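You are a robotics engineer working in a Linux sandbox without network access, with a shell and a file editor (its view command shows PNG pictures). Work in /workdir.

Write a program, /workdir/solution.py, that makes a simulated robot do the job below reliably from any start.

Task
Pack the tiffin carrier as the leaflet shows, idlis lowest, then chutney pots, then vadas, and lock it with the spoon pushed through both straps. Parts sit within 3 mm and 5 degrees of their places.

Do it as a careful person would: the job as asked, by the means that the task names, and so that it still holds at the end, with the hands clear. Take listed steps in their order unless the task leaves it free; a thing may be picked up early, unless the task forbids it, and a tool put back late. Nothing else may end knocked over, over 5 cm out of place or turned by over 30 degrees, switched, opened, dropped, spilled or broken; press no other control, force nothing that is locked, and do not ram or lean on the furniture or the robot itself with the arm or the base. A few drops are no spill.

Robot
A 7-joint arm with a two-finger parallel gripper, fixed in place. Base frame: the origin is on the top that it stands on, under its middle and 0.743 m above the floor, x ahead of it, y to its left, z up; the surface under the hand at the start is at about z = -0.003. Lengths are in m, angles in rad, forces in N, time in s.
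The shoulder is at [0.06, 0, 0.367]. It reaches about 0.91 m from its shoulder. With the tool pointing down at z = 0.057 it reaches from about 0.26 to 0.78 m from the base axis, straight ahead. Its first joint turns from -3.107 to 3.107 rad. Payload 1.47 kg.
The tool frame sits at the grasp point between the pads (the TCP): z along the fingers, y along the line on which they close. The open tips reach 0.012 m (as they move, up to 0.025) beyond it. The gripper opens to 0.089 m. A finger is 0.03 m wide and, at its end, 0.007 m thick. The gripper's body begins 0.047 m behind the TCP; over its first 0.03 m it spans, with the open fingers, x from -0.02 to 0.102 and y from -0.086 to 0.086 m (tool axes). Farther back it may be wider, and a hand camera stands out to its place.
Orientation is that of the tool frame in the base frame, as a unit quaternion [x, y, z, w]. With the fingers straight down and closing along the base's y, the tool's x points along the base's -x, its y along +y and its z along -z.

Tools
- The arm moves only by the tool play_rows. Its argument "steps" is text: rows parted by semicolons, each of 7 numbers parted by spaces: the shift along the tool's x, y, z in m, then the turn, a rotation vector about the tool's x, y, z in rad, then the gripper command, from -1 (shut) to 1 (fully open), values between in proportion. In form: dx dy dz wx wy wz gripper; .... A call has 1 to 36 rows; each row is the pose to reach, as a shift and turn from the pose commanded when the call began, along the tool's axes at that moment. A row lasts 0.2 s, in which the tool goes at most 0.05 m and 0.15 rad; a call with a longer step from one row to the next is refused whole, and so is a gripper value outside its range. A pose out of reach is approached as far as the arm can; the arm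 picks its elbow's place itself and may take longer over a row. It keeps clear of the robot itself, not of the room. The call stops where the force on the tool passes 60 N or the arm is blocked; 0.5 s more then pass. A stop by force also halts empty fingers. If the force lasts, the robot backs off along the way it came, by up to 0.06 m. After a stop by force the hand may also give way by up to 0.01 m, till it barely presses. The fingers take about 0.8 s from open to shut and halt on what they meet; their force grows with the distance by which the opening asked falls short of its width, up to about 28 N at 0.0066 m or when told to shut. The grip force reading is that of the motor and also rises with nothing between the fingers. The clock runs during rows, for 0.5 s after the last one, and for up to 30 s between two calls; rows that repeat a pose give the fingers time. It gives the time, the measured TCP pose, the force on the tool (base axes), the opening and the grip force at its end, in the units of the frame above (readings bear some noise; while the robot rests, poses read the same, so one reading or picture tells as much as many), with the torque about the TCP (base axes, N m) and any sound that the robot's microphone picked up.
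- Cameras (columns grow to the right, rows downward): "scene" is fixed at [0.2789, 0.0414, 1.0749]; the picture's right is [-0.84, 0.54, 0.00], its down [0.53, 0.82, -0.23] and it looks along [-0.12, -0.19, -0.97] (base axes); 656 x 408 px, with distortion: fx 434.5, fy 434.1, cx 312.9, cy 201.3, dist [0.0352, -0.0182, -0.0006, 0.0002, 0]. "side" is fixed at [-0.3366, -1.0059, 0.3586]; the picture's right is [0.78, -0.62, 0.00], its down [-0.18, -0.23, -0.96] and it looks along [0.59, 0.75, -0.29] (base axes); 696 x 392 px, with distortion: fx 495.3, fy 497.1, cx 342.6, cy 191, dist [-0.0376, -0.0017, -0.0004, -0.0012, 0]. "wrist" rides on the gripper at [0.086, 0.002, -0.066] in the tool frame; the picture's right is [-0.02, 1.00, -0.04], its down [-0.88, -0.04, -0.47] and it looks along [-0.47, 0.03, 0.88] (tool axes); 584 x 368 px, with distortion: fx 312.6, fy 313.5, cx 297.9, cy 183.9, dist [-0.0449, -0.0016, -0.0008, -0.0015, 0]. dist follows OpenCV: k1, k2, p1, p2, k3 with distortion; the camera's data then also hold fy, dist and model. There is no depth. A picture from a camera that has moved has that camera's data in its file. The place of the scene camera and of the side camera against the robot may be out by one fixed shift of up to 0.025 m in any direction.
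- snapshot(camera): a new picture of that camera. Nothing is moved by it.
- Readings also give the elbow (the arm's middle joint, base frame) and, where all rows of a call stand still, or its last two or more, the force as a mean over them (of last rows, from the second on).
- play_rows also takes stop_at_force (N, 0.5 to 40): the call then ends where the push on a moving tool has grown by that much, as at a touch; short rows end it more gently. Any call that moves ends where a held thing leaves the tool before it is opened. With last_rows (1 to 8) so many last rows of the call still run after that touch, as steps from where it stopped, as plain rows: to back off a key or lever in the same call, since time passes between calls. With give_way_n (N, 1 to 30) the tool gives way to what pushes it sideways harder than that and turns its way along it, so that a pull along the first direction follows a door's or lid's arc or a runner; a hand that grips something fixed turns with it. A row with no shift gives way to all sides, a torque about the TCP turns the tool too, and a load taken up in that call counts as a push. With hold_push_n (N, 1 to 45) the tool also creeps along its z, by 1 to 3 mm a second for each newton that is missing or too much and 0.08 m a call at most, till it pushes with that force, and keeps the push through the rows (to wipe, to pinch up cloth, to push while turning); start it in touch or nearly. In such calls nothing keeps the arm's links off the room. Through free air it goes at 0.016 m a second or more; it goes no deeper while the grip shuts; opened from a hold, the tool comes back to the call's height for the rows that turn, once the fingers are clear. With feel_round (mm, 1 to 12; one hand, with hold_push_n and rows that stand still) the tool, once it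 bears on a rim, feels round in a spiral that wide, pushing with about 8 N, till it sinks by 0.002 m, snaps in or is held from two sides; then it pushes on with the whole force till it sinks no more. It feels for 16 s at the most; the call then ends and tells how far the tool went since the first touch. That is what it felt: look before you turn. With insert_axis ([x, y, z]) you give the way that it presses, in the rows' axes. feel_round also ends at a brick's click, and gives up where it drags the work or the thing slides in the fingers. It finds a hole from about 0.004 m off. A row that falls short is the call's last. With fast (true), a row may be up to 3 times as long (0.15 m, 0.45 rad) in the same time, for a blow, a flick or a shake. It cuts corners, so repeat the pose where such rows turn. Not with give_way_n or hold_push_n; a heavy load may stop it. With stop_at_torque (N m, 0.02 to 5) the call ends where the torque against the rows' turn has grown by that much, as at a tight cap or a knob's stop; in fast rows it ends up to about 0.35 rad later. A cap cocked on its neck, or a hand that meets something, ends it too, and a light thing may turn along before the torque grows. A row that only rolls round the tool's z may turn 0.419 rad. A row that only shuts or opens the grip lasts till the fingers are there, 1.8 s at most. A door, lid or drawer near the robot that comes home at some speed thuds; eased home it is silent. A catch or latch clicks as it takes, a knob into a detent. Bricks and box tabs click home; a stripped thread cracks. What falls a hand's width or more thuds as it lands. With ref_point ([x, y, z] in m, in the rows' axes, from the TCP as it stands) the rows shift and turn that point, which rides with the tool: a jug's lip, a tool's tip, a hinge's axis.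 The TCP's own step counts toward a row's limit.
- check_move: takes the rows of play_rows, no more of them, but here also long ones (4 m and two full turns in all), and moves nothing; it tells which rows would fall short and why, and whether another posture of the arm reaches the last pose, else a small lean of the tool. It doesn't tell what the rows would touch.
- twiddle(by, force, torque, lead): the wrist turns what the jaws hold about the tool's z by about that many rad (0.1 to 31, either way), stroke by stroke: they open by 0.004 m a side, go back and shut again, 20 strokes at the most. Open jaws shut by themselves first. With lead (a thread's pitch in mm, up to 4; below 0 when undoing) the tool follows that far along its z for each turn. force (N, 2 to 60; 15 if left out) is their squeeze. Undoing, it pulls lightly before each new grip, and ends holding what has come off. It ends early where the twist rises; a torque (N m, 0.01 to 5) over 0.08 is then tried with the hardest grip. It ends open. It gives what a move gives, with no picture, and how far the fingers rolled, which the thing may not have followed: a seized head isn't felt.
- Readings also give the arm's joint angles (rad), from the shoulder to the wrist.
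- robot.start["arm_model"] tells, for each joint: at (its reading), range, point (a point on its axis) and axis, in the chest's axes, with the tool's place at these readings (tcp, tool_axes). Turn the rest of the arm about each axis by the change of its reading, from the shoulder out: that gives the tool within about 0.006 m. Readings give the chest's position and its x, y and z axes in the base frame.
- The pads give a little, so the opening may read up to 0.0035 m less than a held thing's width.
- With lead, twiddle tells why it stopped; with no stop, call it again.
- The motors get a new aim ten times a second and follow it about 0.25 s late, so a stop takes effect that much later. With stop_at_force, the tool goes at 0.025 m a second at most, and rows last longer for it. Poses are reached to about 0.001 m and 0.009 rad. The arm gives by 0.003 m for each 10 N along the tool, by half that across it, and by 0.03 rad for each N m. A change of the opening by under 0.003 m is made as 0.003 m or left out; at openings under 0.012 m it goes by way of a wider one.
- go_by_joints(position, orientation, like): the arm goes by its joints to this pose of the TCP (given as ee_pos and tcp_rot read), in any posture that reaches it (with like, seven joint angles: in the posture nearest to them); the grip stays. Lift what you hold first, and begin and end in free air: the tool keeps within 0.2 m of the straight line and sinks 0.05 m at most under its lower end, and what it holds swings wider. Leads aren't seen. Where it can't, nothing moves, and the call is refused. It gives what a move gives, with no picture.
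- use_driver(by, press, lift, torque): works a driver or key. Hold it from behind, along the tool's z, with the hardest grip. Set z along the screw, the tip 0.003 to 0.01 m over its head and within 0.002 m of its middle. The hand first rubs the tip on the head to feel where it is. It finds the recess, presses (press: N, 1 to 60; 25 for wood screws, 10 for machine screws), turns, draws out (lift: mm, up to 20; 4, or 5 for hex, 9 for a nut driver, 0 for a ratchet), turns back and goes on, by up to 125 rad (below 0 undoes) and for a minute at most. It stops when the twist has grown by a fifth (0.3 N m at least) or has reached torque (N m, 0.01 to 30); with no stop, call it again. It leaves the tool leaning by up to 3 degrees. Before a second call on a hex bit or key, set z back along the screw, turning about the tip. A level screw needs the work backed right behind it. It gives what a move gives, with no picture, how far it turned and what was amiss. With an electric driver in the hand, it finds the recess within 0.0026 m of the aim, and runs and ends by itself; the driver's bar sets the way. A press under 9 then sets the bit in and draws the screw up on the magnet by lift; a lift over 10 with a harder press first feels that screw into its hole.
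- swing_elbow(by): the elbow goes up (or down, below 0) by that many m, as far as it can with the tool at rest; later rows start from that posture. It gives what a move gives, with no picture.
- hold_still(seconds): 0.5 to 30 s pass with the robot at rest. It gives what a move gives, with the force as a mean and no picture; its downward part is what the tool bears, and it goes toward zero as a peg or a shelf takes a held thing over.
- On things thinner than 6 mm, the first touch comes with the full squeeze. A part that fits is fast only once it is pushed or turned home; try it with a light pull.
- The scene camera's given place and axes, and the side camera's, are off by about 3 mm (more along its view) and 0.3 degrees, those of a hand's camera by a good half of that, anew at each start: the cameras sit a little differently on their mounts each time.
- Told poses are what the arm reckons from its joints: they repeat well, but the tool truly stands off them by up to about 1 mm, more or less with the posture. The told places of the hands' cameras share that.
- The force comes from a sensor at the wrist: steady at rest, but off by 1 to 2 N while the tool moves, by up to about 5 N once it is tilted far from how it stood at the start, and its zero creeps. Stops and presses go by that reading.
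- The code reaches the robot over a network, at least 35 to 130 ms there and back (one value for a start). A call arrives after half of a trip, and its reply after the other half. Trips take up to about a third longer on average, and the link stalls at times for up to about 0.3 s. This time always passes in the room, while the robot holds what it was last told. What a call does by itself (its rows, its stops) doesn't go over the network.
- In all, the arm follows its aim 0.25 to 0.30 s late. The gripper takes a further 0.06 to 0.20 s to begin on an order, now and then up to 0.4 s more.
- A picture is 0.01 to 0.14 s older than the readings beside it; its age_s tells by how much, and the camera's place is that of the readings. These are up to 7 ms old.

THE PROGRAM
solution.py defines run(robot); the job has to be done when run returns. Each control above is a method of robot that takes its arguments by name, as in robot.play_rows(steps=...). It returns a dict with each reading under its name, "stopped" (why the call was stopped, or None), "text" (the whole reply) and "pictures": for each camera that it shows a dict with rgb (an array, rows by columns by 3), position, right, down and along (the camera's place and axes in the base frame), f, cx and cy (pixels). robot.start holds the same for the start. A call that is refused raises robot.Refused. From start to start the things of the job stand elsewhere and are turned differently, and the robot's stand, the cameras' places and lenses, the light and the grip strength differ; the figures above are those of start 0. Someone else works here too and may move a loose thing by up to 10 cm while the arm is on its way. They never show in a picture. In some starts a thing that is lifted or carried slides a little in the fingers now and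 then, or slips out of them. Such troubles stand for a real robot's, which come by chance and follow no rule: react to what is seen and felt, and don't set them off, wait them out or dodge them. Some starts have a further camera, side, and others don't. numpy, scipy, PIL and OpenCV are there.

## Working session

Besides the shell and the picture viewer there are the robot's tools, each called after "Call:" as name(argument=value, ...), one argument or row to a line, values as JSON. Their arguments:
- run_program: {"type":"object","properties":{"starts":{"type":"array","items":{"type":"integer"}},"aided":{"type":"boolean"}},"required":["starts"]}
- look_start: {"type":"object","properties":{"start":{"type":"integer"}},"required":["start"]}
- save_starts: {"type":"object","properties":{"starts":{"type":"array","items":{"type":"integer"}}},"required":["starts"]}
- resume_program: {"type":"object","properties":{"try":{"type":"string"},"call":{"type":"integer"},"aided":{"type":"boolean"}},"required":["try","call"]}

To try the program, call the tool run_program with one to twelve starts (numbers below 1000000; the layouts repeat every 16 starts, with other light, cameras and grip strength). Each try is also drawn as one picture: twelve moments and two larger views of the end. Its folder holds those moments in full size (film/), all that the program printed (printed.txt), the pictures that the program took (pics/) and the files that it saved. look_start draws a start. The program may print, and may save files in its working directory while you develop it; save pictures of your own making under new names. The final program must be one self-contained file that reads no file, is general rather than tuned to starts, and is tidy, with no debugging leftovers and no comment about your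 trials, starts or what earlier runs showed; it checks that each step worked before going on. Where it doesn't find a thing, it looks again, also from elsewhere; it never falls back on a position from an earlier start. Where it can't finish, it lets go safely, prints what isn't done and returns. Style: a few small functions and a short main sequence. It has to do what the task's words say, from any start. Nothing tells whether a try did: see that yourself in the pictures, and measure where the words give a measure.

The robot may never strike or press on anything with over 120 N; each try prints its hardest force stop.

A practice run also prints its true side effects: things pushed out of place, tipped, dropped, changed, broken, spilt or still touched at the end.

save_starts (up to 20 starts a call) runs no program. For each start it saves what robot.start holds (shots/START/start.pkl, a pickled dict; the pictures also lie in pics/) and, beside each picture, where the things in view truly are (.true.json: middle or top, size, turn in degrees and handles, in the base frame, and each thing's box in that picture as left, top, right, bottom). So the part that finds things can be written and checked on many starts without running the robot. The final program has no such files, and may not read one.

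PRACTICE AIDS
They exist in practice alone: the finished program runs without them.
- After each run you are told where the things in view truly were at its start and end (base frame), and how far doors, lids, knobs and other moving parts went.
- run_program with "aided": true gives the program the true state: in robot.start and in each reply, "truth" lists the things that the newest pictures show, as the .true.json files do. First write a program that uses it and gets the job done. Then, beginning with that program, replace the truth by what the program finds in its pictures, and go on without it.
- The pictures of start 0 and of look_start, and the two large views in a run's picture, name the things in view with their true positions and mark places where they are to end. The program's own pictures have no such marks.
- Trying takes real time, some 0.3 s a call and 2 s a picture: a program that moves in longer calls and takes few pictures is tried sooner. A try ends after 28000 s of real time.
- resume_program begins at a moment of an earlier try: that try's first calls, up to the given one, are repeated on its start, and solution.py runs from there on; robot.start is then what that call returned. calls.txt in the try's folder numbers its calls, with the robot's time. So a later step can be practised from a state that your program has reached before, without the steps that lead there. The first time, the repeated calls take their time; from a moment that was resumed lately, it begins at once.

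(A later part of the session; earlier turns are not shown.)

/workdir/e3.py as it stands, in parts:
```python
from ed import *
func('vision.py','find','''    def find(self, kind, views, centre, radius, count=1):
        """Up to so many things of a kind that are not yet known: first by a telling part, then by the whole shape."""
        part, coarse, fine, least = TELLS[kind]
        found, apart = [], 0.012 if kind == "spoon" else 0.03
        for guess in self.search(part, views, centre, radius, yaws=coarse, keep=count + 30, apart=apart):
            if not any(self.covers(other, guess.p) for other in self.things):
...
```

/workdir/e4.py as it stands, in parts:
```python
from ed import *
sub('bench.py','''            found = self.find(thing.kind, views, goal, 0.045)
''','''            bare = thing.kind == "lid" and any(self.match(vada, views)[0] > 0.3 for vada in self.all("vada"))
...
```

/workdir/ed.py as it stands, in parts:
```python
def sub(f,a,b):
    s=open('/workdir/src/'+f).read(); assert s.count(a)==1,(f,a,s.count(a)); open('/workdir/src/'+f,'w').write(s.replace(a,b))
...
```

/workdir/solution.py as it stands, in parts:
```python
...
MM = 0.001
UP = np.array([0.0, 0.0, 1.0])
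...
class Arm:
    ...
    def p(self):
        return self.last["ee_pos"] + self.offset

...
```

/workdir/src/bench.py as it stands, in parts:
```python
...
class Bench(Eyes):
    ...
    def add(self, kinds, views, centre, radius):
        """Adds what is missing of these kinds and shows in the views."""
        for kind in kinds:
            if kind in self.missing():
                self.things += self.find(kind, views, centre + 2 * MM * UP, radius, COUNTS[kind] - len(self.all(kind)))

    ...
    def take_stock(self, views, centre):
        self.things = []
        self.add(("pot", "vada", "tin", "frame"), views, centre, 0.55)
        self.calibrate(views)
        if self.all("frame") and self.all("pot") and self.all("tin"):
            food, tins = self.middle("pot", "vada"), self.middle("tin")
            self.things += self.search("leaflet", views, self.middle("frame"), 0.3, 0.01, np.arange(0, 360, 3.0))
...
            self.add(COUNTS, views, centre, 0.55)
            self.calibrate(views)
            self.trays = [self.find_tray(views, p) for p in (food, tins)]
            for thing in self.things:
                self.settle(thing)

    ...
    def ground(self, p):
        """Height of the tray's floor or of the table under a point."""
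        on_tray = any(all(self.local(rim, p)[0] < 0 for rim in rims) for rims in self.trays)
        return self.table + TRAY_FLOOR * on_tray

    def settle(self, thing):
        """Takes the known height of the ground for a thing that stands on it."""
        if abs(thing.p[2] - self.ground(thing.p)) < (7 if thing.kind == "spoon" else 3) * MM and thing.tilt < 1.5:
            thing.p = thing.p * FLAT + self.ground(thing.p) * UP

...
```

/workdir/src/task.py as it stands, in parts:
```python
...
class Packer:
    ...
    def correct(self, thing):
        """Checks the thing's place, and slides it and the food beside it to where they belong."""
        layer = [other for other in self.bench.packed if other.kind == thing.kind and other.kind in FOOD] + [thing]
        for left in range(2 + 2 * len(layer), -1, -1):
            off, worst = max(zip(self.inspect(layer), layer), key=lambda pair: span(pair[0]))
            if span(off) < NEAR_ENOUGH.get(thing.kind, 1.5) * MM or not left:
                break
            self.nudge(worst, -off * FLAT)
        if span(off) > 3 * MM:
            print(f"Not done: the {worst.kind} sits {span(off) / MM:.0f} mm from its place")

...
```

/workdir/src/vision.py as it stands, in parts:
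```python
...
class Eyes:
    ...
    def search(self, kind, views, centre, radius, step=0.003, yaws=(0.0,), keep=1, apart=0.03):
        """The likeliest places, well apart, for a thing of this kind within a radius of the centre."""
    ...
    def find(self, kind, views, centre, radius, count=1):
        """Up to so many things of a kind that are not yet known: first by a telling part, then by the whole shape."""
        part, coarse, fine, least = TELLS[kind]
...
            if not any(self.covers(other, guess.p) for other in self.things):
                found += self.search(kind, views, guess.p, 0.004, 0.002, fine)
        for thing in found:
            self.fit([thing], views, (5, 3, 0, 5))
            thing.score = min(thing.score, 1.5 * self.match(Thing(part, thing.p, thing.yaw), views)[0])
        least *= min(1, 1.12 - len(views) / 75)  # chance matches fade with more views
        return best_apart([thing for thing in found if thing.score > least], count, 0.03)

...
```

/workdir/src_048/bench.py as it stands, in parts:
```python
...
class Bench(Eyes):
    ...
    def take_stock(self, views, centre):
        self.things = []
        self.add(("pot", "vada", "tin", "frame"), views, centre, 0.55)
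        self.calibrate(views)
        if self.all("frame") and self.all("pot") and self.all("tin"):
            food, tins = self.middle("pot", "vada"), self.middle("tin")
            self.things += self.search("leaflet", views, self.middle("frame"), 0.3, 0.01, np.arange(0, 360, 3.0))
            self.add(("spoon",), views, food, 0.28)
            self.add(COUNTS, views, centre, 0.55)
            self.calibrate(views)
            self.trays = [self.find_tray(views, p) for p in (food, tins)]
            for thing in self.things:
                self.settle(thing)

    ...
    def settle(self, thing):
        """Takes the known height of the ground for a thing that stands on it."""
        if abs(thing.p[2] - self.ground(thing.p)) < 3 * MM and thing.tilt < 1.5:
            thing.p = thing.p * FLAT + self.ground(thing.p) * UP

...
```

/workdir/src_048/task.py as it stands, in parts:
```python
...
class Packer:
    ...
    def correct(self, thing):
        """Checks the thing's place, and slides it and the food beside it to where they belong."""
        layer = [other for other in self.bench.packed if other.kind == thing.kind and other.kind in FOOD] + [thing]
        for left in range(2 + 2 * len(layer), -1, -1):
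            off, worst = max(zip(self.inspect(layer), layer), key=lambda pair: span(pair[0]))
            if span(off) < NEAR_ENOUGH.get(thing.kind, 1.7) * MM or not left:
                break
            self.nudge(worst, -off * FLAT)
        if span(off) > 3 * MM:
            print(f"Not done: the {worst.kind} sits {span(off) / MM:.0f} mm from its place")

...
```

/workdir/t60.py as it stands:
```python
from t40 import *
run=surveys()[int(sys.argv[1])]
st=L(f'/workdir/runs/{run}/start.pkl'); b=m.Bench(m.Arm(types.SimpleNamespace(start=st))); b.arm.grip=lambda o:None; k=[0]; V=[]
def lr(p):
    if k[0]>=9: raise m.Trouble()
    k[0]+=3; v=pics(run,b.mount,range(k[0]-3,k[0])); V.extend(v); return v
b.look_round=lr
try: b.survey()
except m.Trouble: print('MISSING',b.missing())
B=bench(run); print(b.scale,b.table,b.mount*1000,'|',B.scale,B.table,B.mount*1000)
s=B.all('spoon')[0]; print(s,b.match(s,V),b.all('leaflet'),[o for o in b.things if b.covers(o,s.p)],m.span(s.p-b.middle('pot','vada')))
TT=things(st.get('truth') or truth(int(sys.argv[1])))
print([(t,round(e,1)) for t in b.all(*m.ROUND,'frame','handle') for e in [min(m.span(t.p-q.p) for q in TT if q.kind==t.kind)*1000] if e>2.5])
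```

```bash
cd /workdir && cat > e5.py <<'E'
from ed import *
sub('bench.py','self.add(("spoon",), views, food, 0.28)','self.add(("spoon",), views, food + 2 * MM * UP, 0.28)')
sub('bench.py','if abs(thing.p[2] - self.ground(thing.p)) < 3 * MM and','if abs(thing.p[2] - self.ground(thing.p)) < (7 if thing.kind == "spoon" else 3) * MM and')
sub('vision.py','''        found, apart = [], 0.012 if kind == "spoon" else 0.03
        for guess in self.search(part, views, centre, radius, yaws=coarse, keep=count + 30, apart=apart):''','''        found, (keep, apart) = [], (60, 0.012) if kind == "spoon" else (count + 24, 0.03)
        for guess in self.search(part, views, centre, radius, yaws=coarse, keep=keep, apart=apart):''')
sub('task.py','NEAR_ENOUGH.get(thing.kind, 1.7)','NEAR_ENOUGH.get(thing.kind, 1.5)')
E
python3 e5.py && (timeout 250 python3 t60.py 13 > /tmp/o0 2>&1 & timeout 250 python3 t57.py 049_start108 > /tmp/o1 2>&1; wait); head -3 /tmp/o0 | cut -c1-200; head -2 /tmp/o1 | cut -c1-200; ./mk task.py dbg.py && python3 -c "import ast;ast.parse(open('solution.py').read())"
```

```text
0.000980474840524741 -0.010585508775964302 [ 1.57 -0.69  2.68  2.18  1.09  0.06] | 0.0009805375945543863 -0.010533030471876991 [ 1.61 -0.68  2.68  2.21  0.99  0.08]
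spoon[829.6  27.4  -6.5] y23.0 t0.0 s0.41 [0.39] [leaflet[ 538.2 -224.2  -10.6] y-54.0 t0.0 s0.76] [spoon[829.2  27.3  -6.6] y23.0 t0.0 s0.40] 0.19499884874684942
[(vada[ 508.2 -168.3  -10.6] y-0.0 t0.0 s0.81, np.float64(2.6)), (tin[ 328.4 -205.5   -6.6] y-0.0 t0.0 s0.35, np.float64(3.5)), (tin[ 227.6 -297.1   -6.6] y0.0 t0.0 s0.34, np.float64(4.1)), (lid[ 120.
0.000970070666741368 -0.0024171946000167742 [-0.7  -2.82  0.56  0.67  1.27 -0.84] [leaflet[499.5 278.9  -2.4] y0.0 t0.0 s0.75, handle[256.2 574.7   1.6] y91.2 t0.0 s0.49]
(bowl[294.  678.7  -0.4] y80.0 t0.0 s0.34, spoon[294.5 677.8   0.4] y82.1 t0.0 s0.28, True)
```

Call:
run_program(
  starts=[102,108,112,113,114,116,117,118,119,120,121,125],
  aided=true,
)

```text
start 102: the program ran to its end; ended at 1657 s after 1164 calls; force stops 0; side effects: none; picture: runs/050_start102/film.png
truly, at the start (base frame, m): tiffin frame middle [0.3, -0.345, 0.079], turned -178.0 degrees; tiffin tin middle [0.336, -0.131, 0.02], turned 166.0 degrees; tiffin tin middle [0.195, -0.128, 0.02], turned -32.0 degrees; tiffin tin middle [0.339, 0.004, 0.02], turned -179.0 degrees; tiffin lid middle [0.208, 0.013, 0.011], turned 134.0 degrees; idli middle [0.331, -0.537, 0.008], turned 56.0 degrees; idli middle [0.339, -0.59, 0.008], turned 79.0 degrees; idli middle [0.197, -0.616, 0.008], turned 86.0 degrees; idli middle [0.213, -0.537, 0.008], turned 161.0 degrees; chutney pot middle [0.282, -0.617, 0.012], turned 33.0 degrees; chutney pot middle [0.338, -0.663, 0.012], turned -26.0 degrees; chutney pot middle [0.359, -0.717, 0.012], turned -155.0 degrees; vada middle [0.369, -0.456, 0.004], turned -111.0 degrees; vada middle [0.2, -0.725, 0.008], turned 109.0 degrees; vada middle [0.275, -0.682, 0.008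], turned 161.0 degrees; tiffin handle middle [-0.008, -0.66, 0.018], turned -82.0 degrees
truly, at the end (base frame, m): tiffin frame middle [0.301, -0.344, 0.079], turned -178.0 degrees; tiffin tin middle [0.301, -0.342, 0.02], turned 87.0 degrees; tiffin tin middle [0.301, -0.342, 0.097], turned -73.0 degrees; tiffin tin middle [0.301, -0.342, 0.059], turned 70.0 degrees; tiffin lid middle [0.3, -0.343, 0.127], turned -46.0 degrees; idli middle [0.278, -0.321, 0.013], turned -68.0 degrees; idli middle [0.322, -0.32, 0.013], turned -179.0 degrees; idli middle [0.325, -0.365, 0.013], turned 136.0 degrees; idli middle [0.279, -0.365, 0.013], turned 83.0 degrees; chutney pot middle [0.328, -0.356, 0.057], turned 83.0 degrees; chutney pot middle [0.3, -0.312, 0.057], turned 130.0 degrees; chutney pot middle [0.276, -0.356, 0.057], turned 141.0 degrees; vada middle [0.302, -0.312, 0.091], turned -138.0 degrees; vada middle [0.275, -0.356, 0.091], turned 47.0 degrees; vada middle [0.325, -0.357, 0.091], turned -155.0 degrees; tiffin handle middle [0.301, -0.344, 0.164], turned 2.0 degrees

start 108: the program ran to its end; ended at 339 s after 223 calls; force stops 0; side effects: none; picture: runs/050_start108/film.png
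truly, at the start (base frame, m): tiffin frame middle [0.35, 0.298, 0.083], turned 174.0 degrees; tiffin tin middle [0.252, 0.089, 0.025], turned 19.0 degrees; tiffin tin middle [0.221, -0.055, 0.025], turned 61.0 degrees; tiffin tin middle [0.412, -0.07, 0.025], turned 161.0 degrees; tiffin lid middle [0.409, 0.082, 0.016], turned -153.0 degrees; idli middle [0.298, 0.674, 0.012], turned 147.0 degrees; idli middle [0.354, 0.659, 0.012], turned 155.0 degrees; idli middle [0.438, 0.537, 0.012], turned -176.0 degrees; idli middle [0.447, 0.477, 0.012], turned 25.0 degrees; chutney pot middle [0.446, 0.656, 0.017], turned -89.0 degrees; chutney pot middle [0.453, 0.6, 0.017], turned 164.0 degrees; chutney pot middle [0.295, 0.475, 0.017], turned 17.0 degrees; vada middle [0.379, 0.592, 0.012], turned 167.0 degrees; vada middle [0.307, 0.574, 0.012], turned -14.0 degrees; vada middle [0.356, 0.503, 0.012], turned -143.0 degrees; tiffin handle middle [0.257, 0.574, 0.026], turned 91.0 degrees
truly, at the end (base frame, m): tiffin frame middle [0.35, 0.298, 0.083], turned 174.0 degrees; tiffin tin middle [0.252, 0.089, 0.025], turned 19.0 degrees; tiffin tin middle [0.221, -0.055, 0.025], turned 61.0 degrees; tiffin tin middle [0.351, 0.299, 0.025], turned -105.0 degrees; tiffin lid middle [0.409, 0.082, 0.016], turned -153.0 degrees; idli middle [0.298, 0.674, 0.012], turned 147.0 degrees; idli middle [0.325, 0.279, 0.018], turned -91.0 degrees; idli middle [0.438, 0.537, 0.012], turned -176.0 degrees; idli middle [0.447, 0.477, 0.012], turned 25.0 degrees; chutney pot middle [0.446, 0.656, 0.017], turned -89.0 degrees; chutney pot middle [0.453, 0.6, 0.017], turned 164.0 degrees; chutney pot middle [0.295, 0.475, 0.017], turned 17.0 degrees; vada middle [0.379, 0.592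, 0.012], turned 167.0 degrees; vada middle [0.307, 0.574, 0.012], turned -14.0 degrees; vada middle [0.356, 0.503, 0.012], turned -143.0 degrees; tiffin handle middle [0.257, 0.574, 0.026], turned 91.0 degrees
Starting over with the idli: the idli is not where it was put
Stopped, as the idli is not to be found. Not packed: idli, idli, idli, idli, tin, pot, pot, pot, tin, vada, vada, vada, lid, handle, spoon

start 112: the program ran to its end; ended at 1940 s after 1352 calls; force stops 0; side effects: none; picture: runs/050_start112/film.png
truly, at the start (base frame, m): tiffin frame middle [0.207, -0.243, 0.09], turned 92.0 degrees; tiffin tin middle [0.211, -0.036, 0.025], turned 81.0 degrees; tiffin tin middle [0.359, -0.068, 0.025], turned 123.0 degrees; tiffin tin middle [0.236, 0.112, 0.025], turned 77.0 degrees; tiffin lid middle [0.391, 0.086, 0.016], turned -177.0 degrees; idli middle [0.349, -0.362, 0.007], turned 166.0 degrees; idli middle [0.176, -0.411, 0.012], turned -160.0 degrees; idli middle [0.126, -0.527, 0.012], turned -76.0 degrees; idli middle [0.274, -0.607, 0.012], turned -150.0 degrees; chutney pot middle [0.299, -0.531, 0.017], turned -64.0 degrees; chutney pot middle [0.236, -0.675, 0.017], turned -174.0 degrees; chutney pot middle [0.17, -0.63, 0.017], turned -138.0 degrees; vada middle [0.242, -0.453, 0.012], turned 174.0 degrees; vada middle [0.215, -0.548, 0.012], turned 16.0 degrees; vada middle [0.104, -0.608, 0.012], turned 32.0 degrees; tiffin handle middle [0.084, -0.494, 0.027], turned 67.0 degrees
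truly, at the end (base frame, m): tiffin frame middle [0.208, -0.243, 0.09], turned 92.0 degrees; tiffin tin middle [0.209, -0.244, 0.111], turned -7.0 degrees; tiffin tin middle [0.209, -0.244, 0.025], turned -74.0 degrees; tiffin tin middle [0.209, -0.244, 0.068], turned -22.0 degrees; tiffin lid middle [0.208, -0.244, 0.144], turned 139.0 degrees; idli middle [0.184, -0.27, 0.018], turned 147.0 degrees; idli middle [0.184, -0.22, 0.018], turned -88.0 degrees; idli middle [0.233, -0.219, 0.018], turned 20.0 degrees; idli middle [0.235, -0.269, 0.018], turned -163.0 degrees; chutney pot middle [0.224, -0.215, 0.066], turned 68.0 degrees; chutney pot middle [0.226, -0.272, 0.066], turned -172.0 degrees; chutney pot middle [0.175, -0.245, 0.066], turned -62.0 degrees; vada middle [0.176, -0.244, 0.104], turned -110.0 degrees; vada middle [0.225, -0.214, 0.104], turned 157.0 degrees; vada middle [0.226, -0.272, 0.104], turned 54.0 degrees; tiffin handle middle [0.208, -0.244, 0.185], turned 91.0 degrees
Starting over with the spoon: it slipped out of the fingers

start 113: the program ran to its end; ended at 1685 s after 1175 calls; force stops 0; side effects: none; picture: runs/050_start113/film.png
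truly, at the start (base frame, m): tiffin frame middle [0.334, -0.259, 0.076], turned -5.0 degrees; tiffin tin middle [0.37, -0.448, 0.019], turned -136.0 degrees; tiffin tin middle [0.203, -0.617, 0.019], turned -42.0 degrees; tiffin tin middle [0.339, -0.594, 0.019], turned -38.0 degrees; tiffin lid middle [0.2, -0.474, 0.011], turned 67.0 degrees; idli middle [0.29, 0.081, 0.006], turned -177.0 degrees; idli middle [0.275, -0.051, 0.006], turned 174.0 degrees; idli middle [0.423, -0.034, 0.006], turned -45.0 degrees; idli middle [0.414, -0.11, 0.006], turned 72.0 degrees; chutney pot middle [0.328, -0.095, 0.011], turned 73.0 degrees; chutney pot middle [0.359, -0.019, 0.011], turned -125.0 degrees; chutney pot middle [0.4, 0.02, 0.011], turned -38.0 degrees; vada middle [0.358, 0.085, 0.006], turned 170.0 degrees; vada middle [0.291, 0.02, 0.006], turned 2.0 degrees; vada middle [0.434, 0.086, 0.006], turned 26.0 degrees; tiffin handle middle [0.053, -0.477, 0.016], turned 75.0 degrees
truly, at the end (base frame, m): tiffin frame middle [0.334, -0.259, 0.076], turned -6.0 degrees; tiffin tin middle [0.335, -0.259, 0.019], turned -72.0 degrees; tiffin tin middle [0.334, -0.259, 0.094], turned -7.0 degrees; tiffin tin middle [0.334, -0.259, 0.056], turned -7.0 degrees; tiffin lid middle [0.334, -0.259, 0.123], turned 90.0 degrees; idli middle [0.311, -0.279, 0.012], turned 117.0 degrees; idli middle [0.356, -0.283, 0.012], turned 9.0 degrees; idli middle [0.359, -0.24, 0.012], turned 10.0 degrees; idli middle [0.315, -0.234, 0.012], turned -84.0 degrees; chutney pot middle [0.338, -0.231, 0.054], turned 177.0 degrees; chutney pot middle [0.359, -0.276, 0.054], turned 1.0 degrees; chutney pot middle [0.309, -0.27, 0.054], turned -60.0 degrees; vada middle [0.308, -0.271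, 0.087], turned 110.0 degrees; vada middle [0.358, -0.276, 0.087], turned -139.0 degrees; vada middle [0.338, -0.231, 0.087], turned 69.0 degrees; tiffin handle middle [0.335, -0.258, 0.159], turned 174.0 degrees

start 114: the program ran to its end; ended at 1866 s after 1284 calls; force stops 0; side effects: none; picture: runs/050_start114/film.png
truly, at the start (base frame, m): tiffin frame middle [0.315, -0.267, 0.092], turned 104.0 degrees; tiffin tin middle [0.229, 0.056, 0.028], turned -62.0 degrees; tiffin tin middle [0.408, -0.076, 0.028], turned -132.0 degrees; tiffin tin middle [0.376, 0.063, 0.028], turned -75.0 degrees; tiffin lid middle [0.242, -0.087, 0.018], turned 130.0 degrees; idli middle [0.466, -0.363, 0.015], turned -125.0 degrees; idli middle [0.522, -0.436, 0.015], turned -130.0 degrees; idli middle [0.531, -0.502, 0.015], turned -10.0 degrees; idli middle [0.583, -0.536, 0.015], turned -160.0 degrees; chutney pot middle [0.469, -0.498, 0.02], turned -10.0 degrees; chutney pot middle [0.367, -0.514, 0.02], turned 51.0 degrees; chutney pot middle [0.425, -0.424, 0.02], turned 104.0 degrees; vada middle [0.336, -0.444, 0.015], turned 136.0 degrees; vada middle [0.408, -0.594, 0.015], turned -164.0 degrees; vada middle [0.499, -0.555, 0.015], turned 173.0 degrees; tiffin handle middle [0.257, -0.653, 0.026], turned -93.0 degrees
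truly, at the end (base frame, m): tiffin frame middle [0.315, -0.267, 0.092], turned 104.0 degrees; tiffin tin middle [0.315, -0.266, 0.113], turned -79.0 degrees; tiffin tin middle [0.315, -0.266, 0.028], turned -158.0 degrees; tiffin tin middle [0.315, -0.266, 0.071], turned 130.0 degrees; tiffin lid middle [0.315, -0.267, 0.146], turned 114.0 degrees; idli middle [0.333, -0.236, 0.021], turned 18.0 degrees; idli middle [0.285, -0.249, 0.021], turned -17.0 degrees; idli middle [0.297, -0.296, 0.021], turned -162.0 degrees; idli middle [0.345, -0.285, 0.021], turned 178.0 degrees; chutney pot middle [0.338, -0.29, 0.069], turned -21.0 degrees; chutney pot middle [0.283, -0.274, 0.069], turned 124.0 degrees; chutney pot middle [0.324, -0.235, 0.069], turned -122.0 degrees; vada middle [0.284, -0.275, 0.106], turned -150.0 degrees; vada middle [0.338, -0.291, 0.106], turned -151.0 degrees; vada middle [0.325, -0.236, 0.106], turned -63.0 degrees; tiffin handle middle [0.314, -0.266, 0.187], turned -76.0 degrees
Starting over with the idli: the idli slipped out of the fingers
Starting over with the pot: the pot is not where it was

start 116: the program ran to its end; ended at 1634 s after 1182 calls; force stops 0; side effects: none; picture: runs/050_start116/film.png
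truly, at the start (base frame, m): tiffin frame middle [0.365, -0.23, 0.079], turned 37.0 degrees; tiffin tin middle [0.359, 0.023, 0.019], turned 73.0 degrees; tiffin tin middle [0.222, 0.004, 0.019], turned 7.0 degrees; tiffin tin middle [0.341, 0.155, 0.019], turned -83.0 degrees; tiffin lid middle [0.204, 0.136, 0.01], turned 125.0 degrees; idli middle [0.463, -0.586, 0.006], turned -28.0 degrees; idli middle [0.379, -0.392, 0.006], turned -90.0 degrees; idli middle [0.477, -0.504, 0.006], turned -144.0 degrees; idli middle [0.329, -0.471, 0.006], turned 117.0 degrees; chutney pot middle [0.39, -0.563, 0.011], turned 156.0 degrees; chutney pot middle [0.466, -0.43, 0.011], turned -61.0 degrees; chutney pot middle [0.399, -0.472, 0.011], turned -91.0 degrees; vada middle [0.431, -0.373, 0.006], turned -12.0 degrees; vada middle [0.329, -0.588, 0.006], turned -151.0 degrees; vada middle [0.321, -0.412, 0.006], turned -30.0 degrees; tiffin handle middle [0.272, -0.5, 0.02], turned -83.0 degrees
truly, at the end (base frame, m): tiffin frame middle [0.365, -0.23, 0.079], turned 37.0 degrees; tiffin tin middle [0.365, -0.23, 0.058], turned -1.0 degrees; tiffin tin middle [0.366, -0.23, 0.098], turned -56.0 degrees; tiffin tin middle [0.365, -0.229, 0.019], turned 171.0 degrees; tiffin lid middle [0.365, -0.23, 0.129], turned 63.0 degrees; idli middle [0.397, -0.235, 0.012], turned -3.0 degrees; idli middle [0.333, -0.225, 0.012], turned 31.0 degrees; idli middle [0.369, -0.198, 0.012], turned -72.0 degrees; idli middle [0.36, -0.262, 0.012], turned 73.0 degrees; chutney pot middle [0.353, -0.258, 0.056], turned 92.0 degrees; chutney pot middle [0.346, -0.205, 0.056], turned -70.0 degrees; chutney pot middle [0.395, -0.226, 0.056], turned -20.0 degrees; vada middle [0.347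, -0.205, 0.091], turned 14.0 degrees; vada middle [0.354, -0.258, 0.091], turned 155.0 degrees; vada middle [0.396, -0.227, 0.091], turned 96.0 degrees; tiffin handle middle [0.364, -0.229, 0.167], turned 36.0 degrees
Starting over with the idli: the idli is not where it was

start 117: the program ran to its end; ended at 2198 s after 1423 calls; force stops 0; side effects: none; picture: runs/050_start117/film.png
truly, at the start (base frame, m): tiffin frame middle [0.251, 0.012, 0.09], turned -172.0 degrees; tiffin tin middle [0.159, 0.361, 0.025], turned 156.0 degrees; tiffin tin middle [0.184, 0.216, 0.025], turned -79.0 degrees; tiffin tin middle [0.316, 0.374, 0.025], turned 59.0 degrees; tiffin lid middle [0.328, 0.223, 0.015], turned 124.0 degrees; idli middle [0.391, 0.019, 0.007], turned 109.0 degrees; idli middle [0.416, -0.323, 0.012], turned -36.0 degrees; idli middle [0.302, -0.17, 0.012], turned -135.0 degrees; idli middle [0.243, -0.176, 0.012], turned -143.0 degrees; chutney pot middle [0.373, -0.161, 0.017], turned 26.0 degrees; chutney pot middle [0.341, -0.228, 0.017], turned 77.0 degrees; chutney pot middle [0.339, -0.313, 0.017], turned 34.0 degrees; vada middle [0.275, -0.326, 0.012], turned -20.0 degrees; vada middle [0.412, -0.251, 0.012], turned 140.0 degrees; vada middle [0.257, -0.244, 0.012], turned -111.0 degrees; tiffin handle middle [0.2, -0.269, 0.027], turned 105.0 degrees
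truly, at the end (base frame, m): tiffin frame middle [0.253, 0.013, 0.09], turned -149.0 degrees; tiffin tin middle [0.254, 0.013, 0.111], turned 126.0 degrees; tiffin tin middle [0.253, 0.013, 0.068], turned -85.0 degrees; tiffin tin middle [0.252, 0.013, 0.026], turned 31.0 degrees; tiffin lid middle [0.252, 0.013, 0.144], turned 114.0 degrees; idli middle [0.288, 0.003, 0.018], turned -116.0 degrees; idli middle [0.261, 0.046, 0.018], turned 84.0 degrees; idli middle [0.218, 0.021, 0.018], turned -105.0 degrees; idli middle [0.243, -0.022, 0.018], turned -24.0 degrees; chutney pot middle [0.27, -0.015, 0.066], turned -4.0 degrees; chutney pot middle [0.22, 0.013, 0.066], turned 117.0 degrees; chutney pot middle [0.27, 0.042, 0.066], turned -121.0 degrees; vada middle [0.221, 0.013, 0.103], turned 30.0 degrees; vada middle [0.27, 0.042, 0.103], turned -153.0 degrees; vada middle [0.271, -0.016, 0.103], turned 14.0 degrees; tiffin handle middle [0.252, 0.012, 0.185], turned -149.0 degrees
Starting over with the tin: it slipped out of the fingers
Starting over with the spoon: it slipped out of the fingers

start 118: the program ran to its end; ended at 1378 s after 1024 calls; force stops 0; side effects: none; picture: runs/050_start118/film.png
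truly, at the start (base frame, m): tiffin frame middle [0.3, -0.345, 0.079], turned -178.0 degrees; tiffin tin middle [0.336, -0.131, 0.02], turned 166.0 degrees; tiffin tin middle [0.195, -0.128, 0.02], turned -32.0 degrees; tiffin tin middle [0.339, 0.004, 0.02], turned -179.0 degrees; tiffin lid middle [0.208, 0.013, 0.011], turned 134.0 degrees; idli middle [0.331, -0.537, 0.008], turned 56.0 degrees; idli middle [0.339, -0.59, 0.008], turned 79.0 degrees; idli middle [0.197, -0.616, 0.008], turned 86.0 degrees; idli middle [0.213, -0.537, 0.008], turned 161.0 degrees; chutney pot middle [0.282, -0.617, 0.012], turned 33.0 degrees; chutney pot middle [0.338, -0.663, 0.012], turned -26.0 degrees; chutney pot middle [0.359, -0.717, 0.012], turned -155.0 degrees; vada middle [0.369, -0.456, 0.004], turned -111.0 degrees; vada middle [0.2, -0.725, 0.008], turned 109.0 degrees; vada middle [0.275, -0.682, 0.008], turned 161.0 degrees; tiffin handle middle [-0.008, -0.66, 0.018], turned -82.0 degrees
truly, at the end (base frame, m): tiffin frame middle [0.3, -0.345, 0.079], turned -178.0 degrees; tiffin tin middle [0.3, -0.346, 0.02], turned 88.0 degrees; tiffin tin middle [0.3, -0.346, 0.097], turned -70.0 degrees; tiffin tin middle [0.3, -0.346, 0.059], turned 73.0 degrees; tiffin lid middle [0.3, -0.346, 0.127], turned -66.0 degrees; idli middle [0.277, -0.323, 0.013], turned -62.0 degrees; idli middle [0.323, -0.323, 0.013], turned -174.0 degrees; idli middle [0.324, -0.367, 0.013], turned 143.0 degrees; idli middle [0.279, -0.369, 0.013], turned 88.0 degrees; chutney pot middle [0.327, -0.359, 0.057], turned 81.0 degrees; chutney pot middle [0.299, -0.315, 0.057], turned -49.0 degrees; chutney pot middle [0.275, -0.361, 0.057], turned 137.0 degrees; vada middle [0.299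, -0.316, 0.091], turned -78.0 degrees; vada middle [0.275, -0.361, 0.091], turned 51.0 degrees; vada middle [0.327, -0.36, 0.091], turned -146.0 degrees; tiffin handle middle [0.301, -0.346, 0.164], turned 2.0 degrees

start 119: the program ran to its end; ended at 1769 s after 1300 calls; force stops 0; side effects: none; picture: runs/050_start119/film.png
truly, at the start (base frame, m): tiffin frame middle [0.495, -0.213, 0.08], turned -164.0 degrees; tiffin tin middle [0.825, -0.075, 0.022], turned -11.0 degrees; tiffin tin middle [0.693, -0.097, 0.022], turned -73.0 degrees; tiffin tin middle [0.847, -0.224, 0.022], turned -32.0 degrees; tiffin lid middle [0.695, -0.23, 0.013], turned -137.0 degrees; idli middle [0.415, -0.355, 0.005], turned 1.0 degrees; idli middle [0.218, -0.244, 0.009], turned -106.0 degrees; idli middle [0.188, -0.375, 0.009], turned -142.0 degrees; idli middle [0.302, -0.22, 0.009], turned 1.0 degrees; chutney pot middle [0.269, -0.357, 0.014], turned -86.0 degrees; chutney pot middle [0.278, -0.287, 0.014], turned -123.0 degrees; chutney pot middle [0.2, -0.296, 0.014], turned 93.0 degrees; vada middle [0.114, -0.372, 0.009], turned -114.0 degrees; vada middle [0.128, -0.231, 0.009], turned -100.0 degrees; vada middle [0.134, -0.291, 0.009], turned 11.0 degrees; tiffin handle middle [0.205, -0.177, 0.023], turned 3.0 degrees
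truly, at the end (base frame, m): tiffin frame middle [0.495, -0.213, 0.08], turned -164.0 degrees; tiffin tin middle [0.496, -0.213, 0.06], turned 44.0 degrees; tiffin tin middle [0.496, -0.214, 0.021], turned -87.0 degrees; tiffin tin middle [0.495, -0.212, 0.099], turned -36.0 degrees; tiffin lid middle [0.494, -0.213, 0.129], turned -136.0 degrees; idli middle [0.481, -0.241, 0.015], turned -133.0 degrees; idli middle [0.468, -0.198, 0.015], turned -54.0 degrees; idli middle [0.523, -0.229, 0.015], turned -106.0 degrees; idli middle [0.511, -0.185, 0.015], turned -128.0 degrees; chutney pot middle [0.476, -0.235, 0.058], turned -30.0 degrees; chutney pot middle [0.526, -0.221, 0.058], turned 44.0 degrees; chutney pot middle [0.488, -0.185, 0.058], turned -98.0 degrees; vada middle [0.487, -0.185, 0.092], turned 167.0 degrees; vada middle [0.523, -0.22, 0.092], turned -129.0 degrees; vada middle [0.474, -0.235, 0.092], turned 92.0 degrees; tiffin handle middle [0.496, -0.213, 0.166], turned 16.0 degrees
Starting over with the idli: the idli is not where it was

start 120: the program ran to its end; ended at 1497 s after 1059 calls; force stops 0; side effects: none; picture: runs/050_start120/film.png
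truly, at the start (base frame, m): tiffin frame middle [0.3, -0.216, 0.077], turned 77.0 degrees; tiffin tin middle [0.375, 0.052, 0.02], turned -25.0 degrees; tiffin tin middle [0.241, 0.027, 0.02], turned -40.0 degrees; tiffin tin middle [0.347, 0.183, 0.02], turned -30.0 degrees; tiffin lid middle [0.214, 0.179, 0.012], turned -38.0 degrees; idli middle [0.427, -0.193, 0.004], turned -156.0 degrees; idli middle [0.458, -0.431, 0.008], turned 177.0 degrees; idli middle [0.34, -0.521, 0.008], turned -64.0 degrees; idli middle [0.444, -0.556, 0.008], turned 66.0 degrees; chutney pot middle [0.4, -0.452, 0.013], turned 57.0 degrees; chutney pot middle [0.322, -0.377, 0.013], turned 79.0 degrees; chutney pot middle [0.468, -0.493, 0.013], turned -31.0 degrees; vada middle [0.396, -0.262, 0.004], turned -91.0 degrees; vada middle [0.338, -0.451, 0.008], turned -129.0 degrees; vada middle [0.39, -0.545, 0.008], turned -116.0 degrees; tiffin handle middle [0.276, -0.467, 0.022], turned 90.0 degrees
truly, at the end (base frame, m): tiffin frame middle [0.3, -0.216, 0.077], turned 77.0 degrees; tiffin tin middle [0.301, -0.216, 0.058], turned -29.0 degrees; tiffin tin middle [0.3, -0.217, 0.095], turned -63.0 degrees; tiffin tin middle [0.3, -0.216, 0.02], turned -63.0 degrees; tiffin lid middle [0.3, -0.217, 0.124], turned -132.0 degrees; idli middle [0.273, -0.232, 0.014], turned -161.0 degrees; idli middle [0.326, -0.2, 0.014], turned -122.0 degrees; idli middle [0.315, -0.243, 0.014], turned -72.0 degrees; idli middle [0.283, -0.19, 0.014], turned -59.0 degrees; chutney pot middle [0.321, -0.195, 0.056], turned 154.0 degrees; chutney pot middle [0.272, -0.209, 0.056], turned 121.0 degrees; chutney pot middle [0.309, -0.245, 0.056], turned -64.0 degrees; vada middle [0.273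, -0.21, 0.089], turned -125.0 degrees; vada middle [0.32, -0.195, 0.089], turned -18.0 degrees; vada middle [0.308, -0.246, 0.089], turned -138.0 degrees; tiffin handle middle [0.3, -0.216, 0.16], turned 76.0 degrees

start 121: the program ran to its end; ended at 1367 s after 966 calls; force stops 0; side effects: none; picture: runs/050_start121/film.png
truly, at the start (base frame, m): tiffin frame middle [0.343, -0.365, 0.081], turned 130.0 degrees; tiffin tin middle [0.253, -0.614, 0.025], turned -70.0 degrees; tiffin tin middle [0.422, -0.743, 0.025], turned 160.0 degrees; tiffin tin middle [0.418, -0.602, 0.025], turned 132.0 degrees; tiffin lid middle [0.292, -0.758, 0.017], turned 60.0 degrees; idli middle [0.313, -0.068, 0.013], turned -102.0 degrees; idli middle [0.358, 0.014, 0.013], turned 68.0 degrees; idli middle [0.43, -0.114, 0.013], turned -106.0 degrees; idli middle [0.432, -0.179, 0.013], turned 152.0 degrees; chutney pot middle [0.444, -0.061, 0.017], turned -46.0 degrees; chutney pot middle [0.456, 0.009, 0.017], turned 38.0 degrees; chutney pot middle [0.29, -0.169, 0.017], turned -154.0 degrees; vada middle [0.346, -0.162, 0.013], turned 69.0 degrees; vada middle [0.368, -0.073, 0.013], turned -106.0 degrees; vada middle [0.294, 0.006, 0.013], turned -153.0 degrees; tiffin handle middle [0.13, -0.638, 0.022], turned 91.0 degrees
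truly, at the end (base frame, m): tiffin frame middle [0.343, -0.365, 0.081], turned 130.0 degrees; tiffin tin middle [0.343, -0.366, 0.025], turned -50.0 degrees; tiffin tin middle [0.342, -0.366, 0.099], turned -140.0 degrees; tiffin tin middle [0.342, -0.366, 0.062], turned 143.0 degrees; tiffin lid middle [0.342, -0.366, 0.127], turned 90.0 degrees; idli middle [0.34, -0.396, 0.018], turned 128.0 degrees; idli middle [0.345, -0.335, 0.018], turned 23.0 degrees; idli middle [0.373, -0.368, 0.018], turned 145.0 degrees; idli middle [0.312, -0.363, 0.018], turned 42.0 degrees; chutney pot middle [0.337, -0.338, 0.06], turned -16.0 degrees; chutney pot middle [0.37, -0.376, 0.06], turned -87.0 degrees; chutney pot middle [0.321, -0.385, 0.06], turned 101.0 degrees; vada middle [0.337, -0.337, 0.092], turned -50.0 degrees; vada middle [0.37, -0.376, 0.092], turned 34.0 degrees; vada middle [0.321, -0.384, 0.092], turned 172.0 degrees; tiffin handle middle [0.344, -0.366, 0.163], turned 130.0 degrees

start 125: the program ran to its end; ended at 2513 s after 1819 calls; force stops 0; side effects: none; picture: runs/050_start125/film.png
truly, at the start (base frame, m): tiffin frame middle [0.408, -0.023, 0.077], turned 95.0 degrees; tiffin tin middle [0.214, -0.097, 0.018], turned -103.0 degrees; tiffin tin middle [0.328, -0.202, 0.018], turned -151.0 degrees; tiffin tin middle [0.228, -0.293, 0.018], turned 148.0 degrees; tiffin lid middle [0.123, -0.206, 0.009], turned 87.0 degrees; idli middle [0.72, 0.09, 0.005], turned -12.0 degrees; idli middle [0.632, 0.035, 0.005], turned -160.0 degrees; idli middle [0.673, 0.214, 0.005], turned -74.0 degrees; idli middle [0.721, 0.241, 0.005], turned -110.0 degrees; chutney pot middle [0.608, 0.181, 0.01], turned -178.0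 degrees; chutney pot middle [0.566, 0.138, 0.01], turned -69.0 degrees; chutney pot middle [0.797, 0.128, 0.01], turned 50.0 degrees; vada middle [0.507, -0.166, 0.001], turned -171.0 degrees; vada middle [0.663, 0.136, 0.005], turned -48.0 degrees; vada middle [0.734, 0.165, 0.005], turned 179.0 degrees; tiffin handle middle [0.735, 0.037, 0.019], turned -151.0 degrees
truly, at the end (base frame, m): tiffin frame middle [0.401, -0.037, 0.077], turned 94.0 degrees; tiffin tin middle [0.401, -0.036, 0.096], turned -72.0 degrees; tiffin tin middle [0.402, -0.036, 0.057], turned -102.0 degrees; tiffin tin middle [0.402, -0.036, 0.018], turned -157.0 degrees; tiffin lid middle [0.4, -0.037, 0.126], turned 171.0 degrees; idli middle [0.375, -0.015, 0.011], turned 122.0 degrees; idli middle [0.38, -0.06, 0.011], turned 69.0 degrees; idli middle [0.426, -0.057, 0.011], turned 143.0 degrees; idli middle [0.422, -0.011, 0.011], turned -116.0 degrees; chutney pot middle [0.431, -0.034, 0.055], turned 167.0 degrees; chutney pot middle [0.388, -0.064, 0.055], turned 146.0 degrees; chutney pot middle [0.384, -0.011, 0.055], turned 165.0 degrees; vada middle [0.43, -0.034, 0.089], turned -152.0 degrees; vada middle [0.386, -0.064, 0.089], turned -173.0 degrees; vada middle [0.383, -0.011, 0.089], turned -78.0 degrees; tiffin handle middle [0.4, -0.037, 0.164], turned 95.0 degrees
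Starting over with the pot: the pot is not where it was
Starting over with the spoon: it slipped out of the fingers
```

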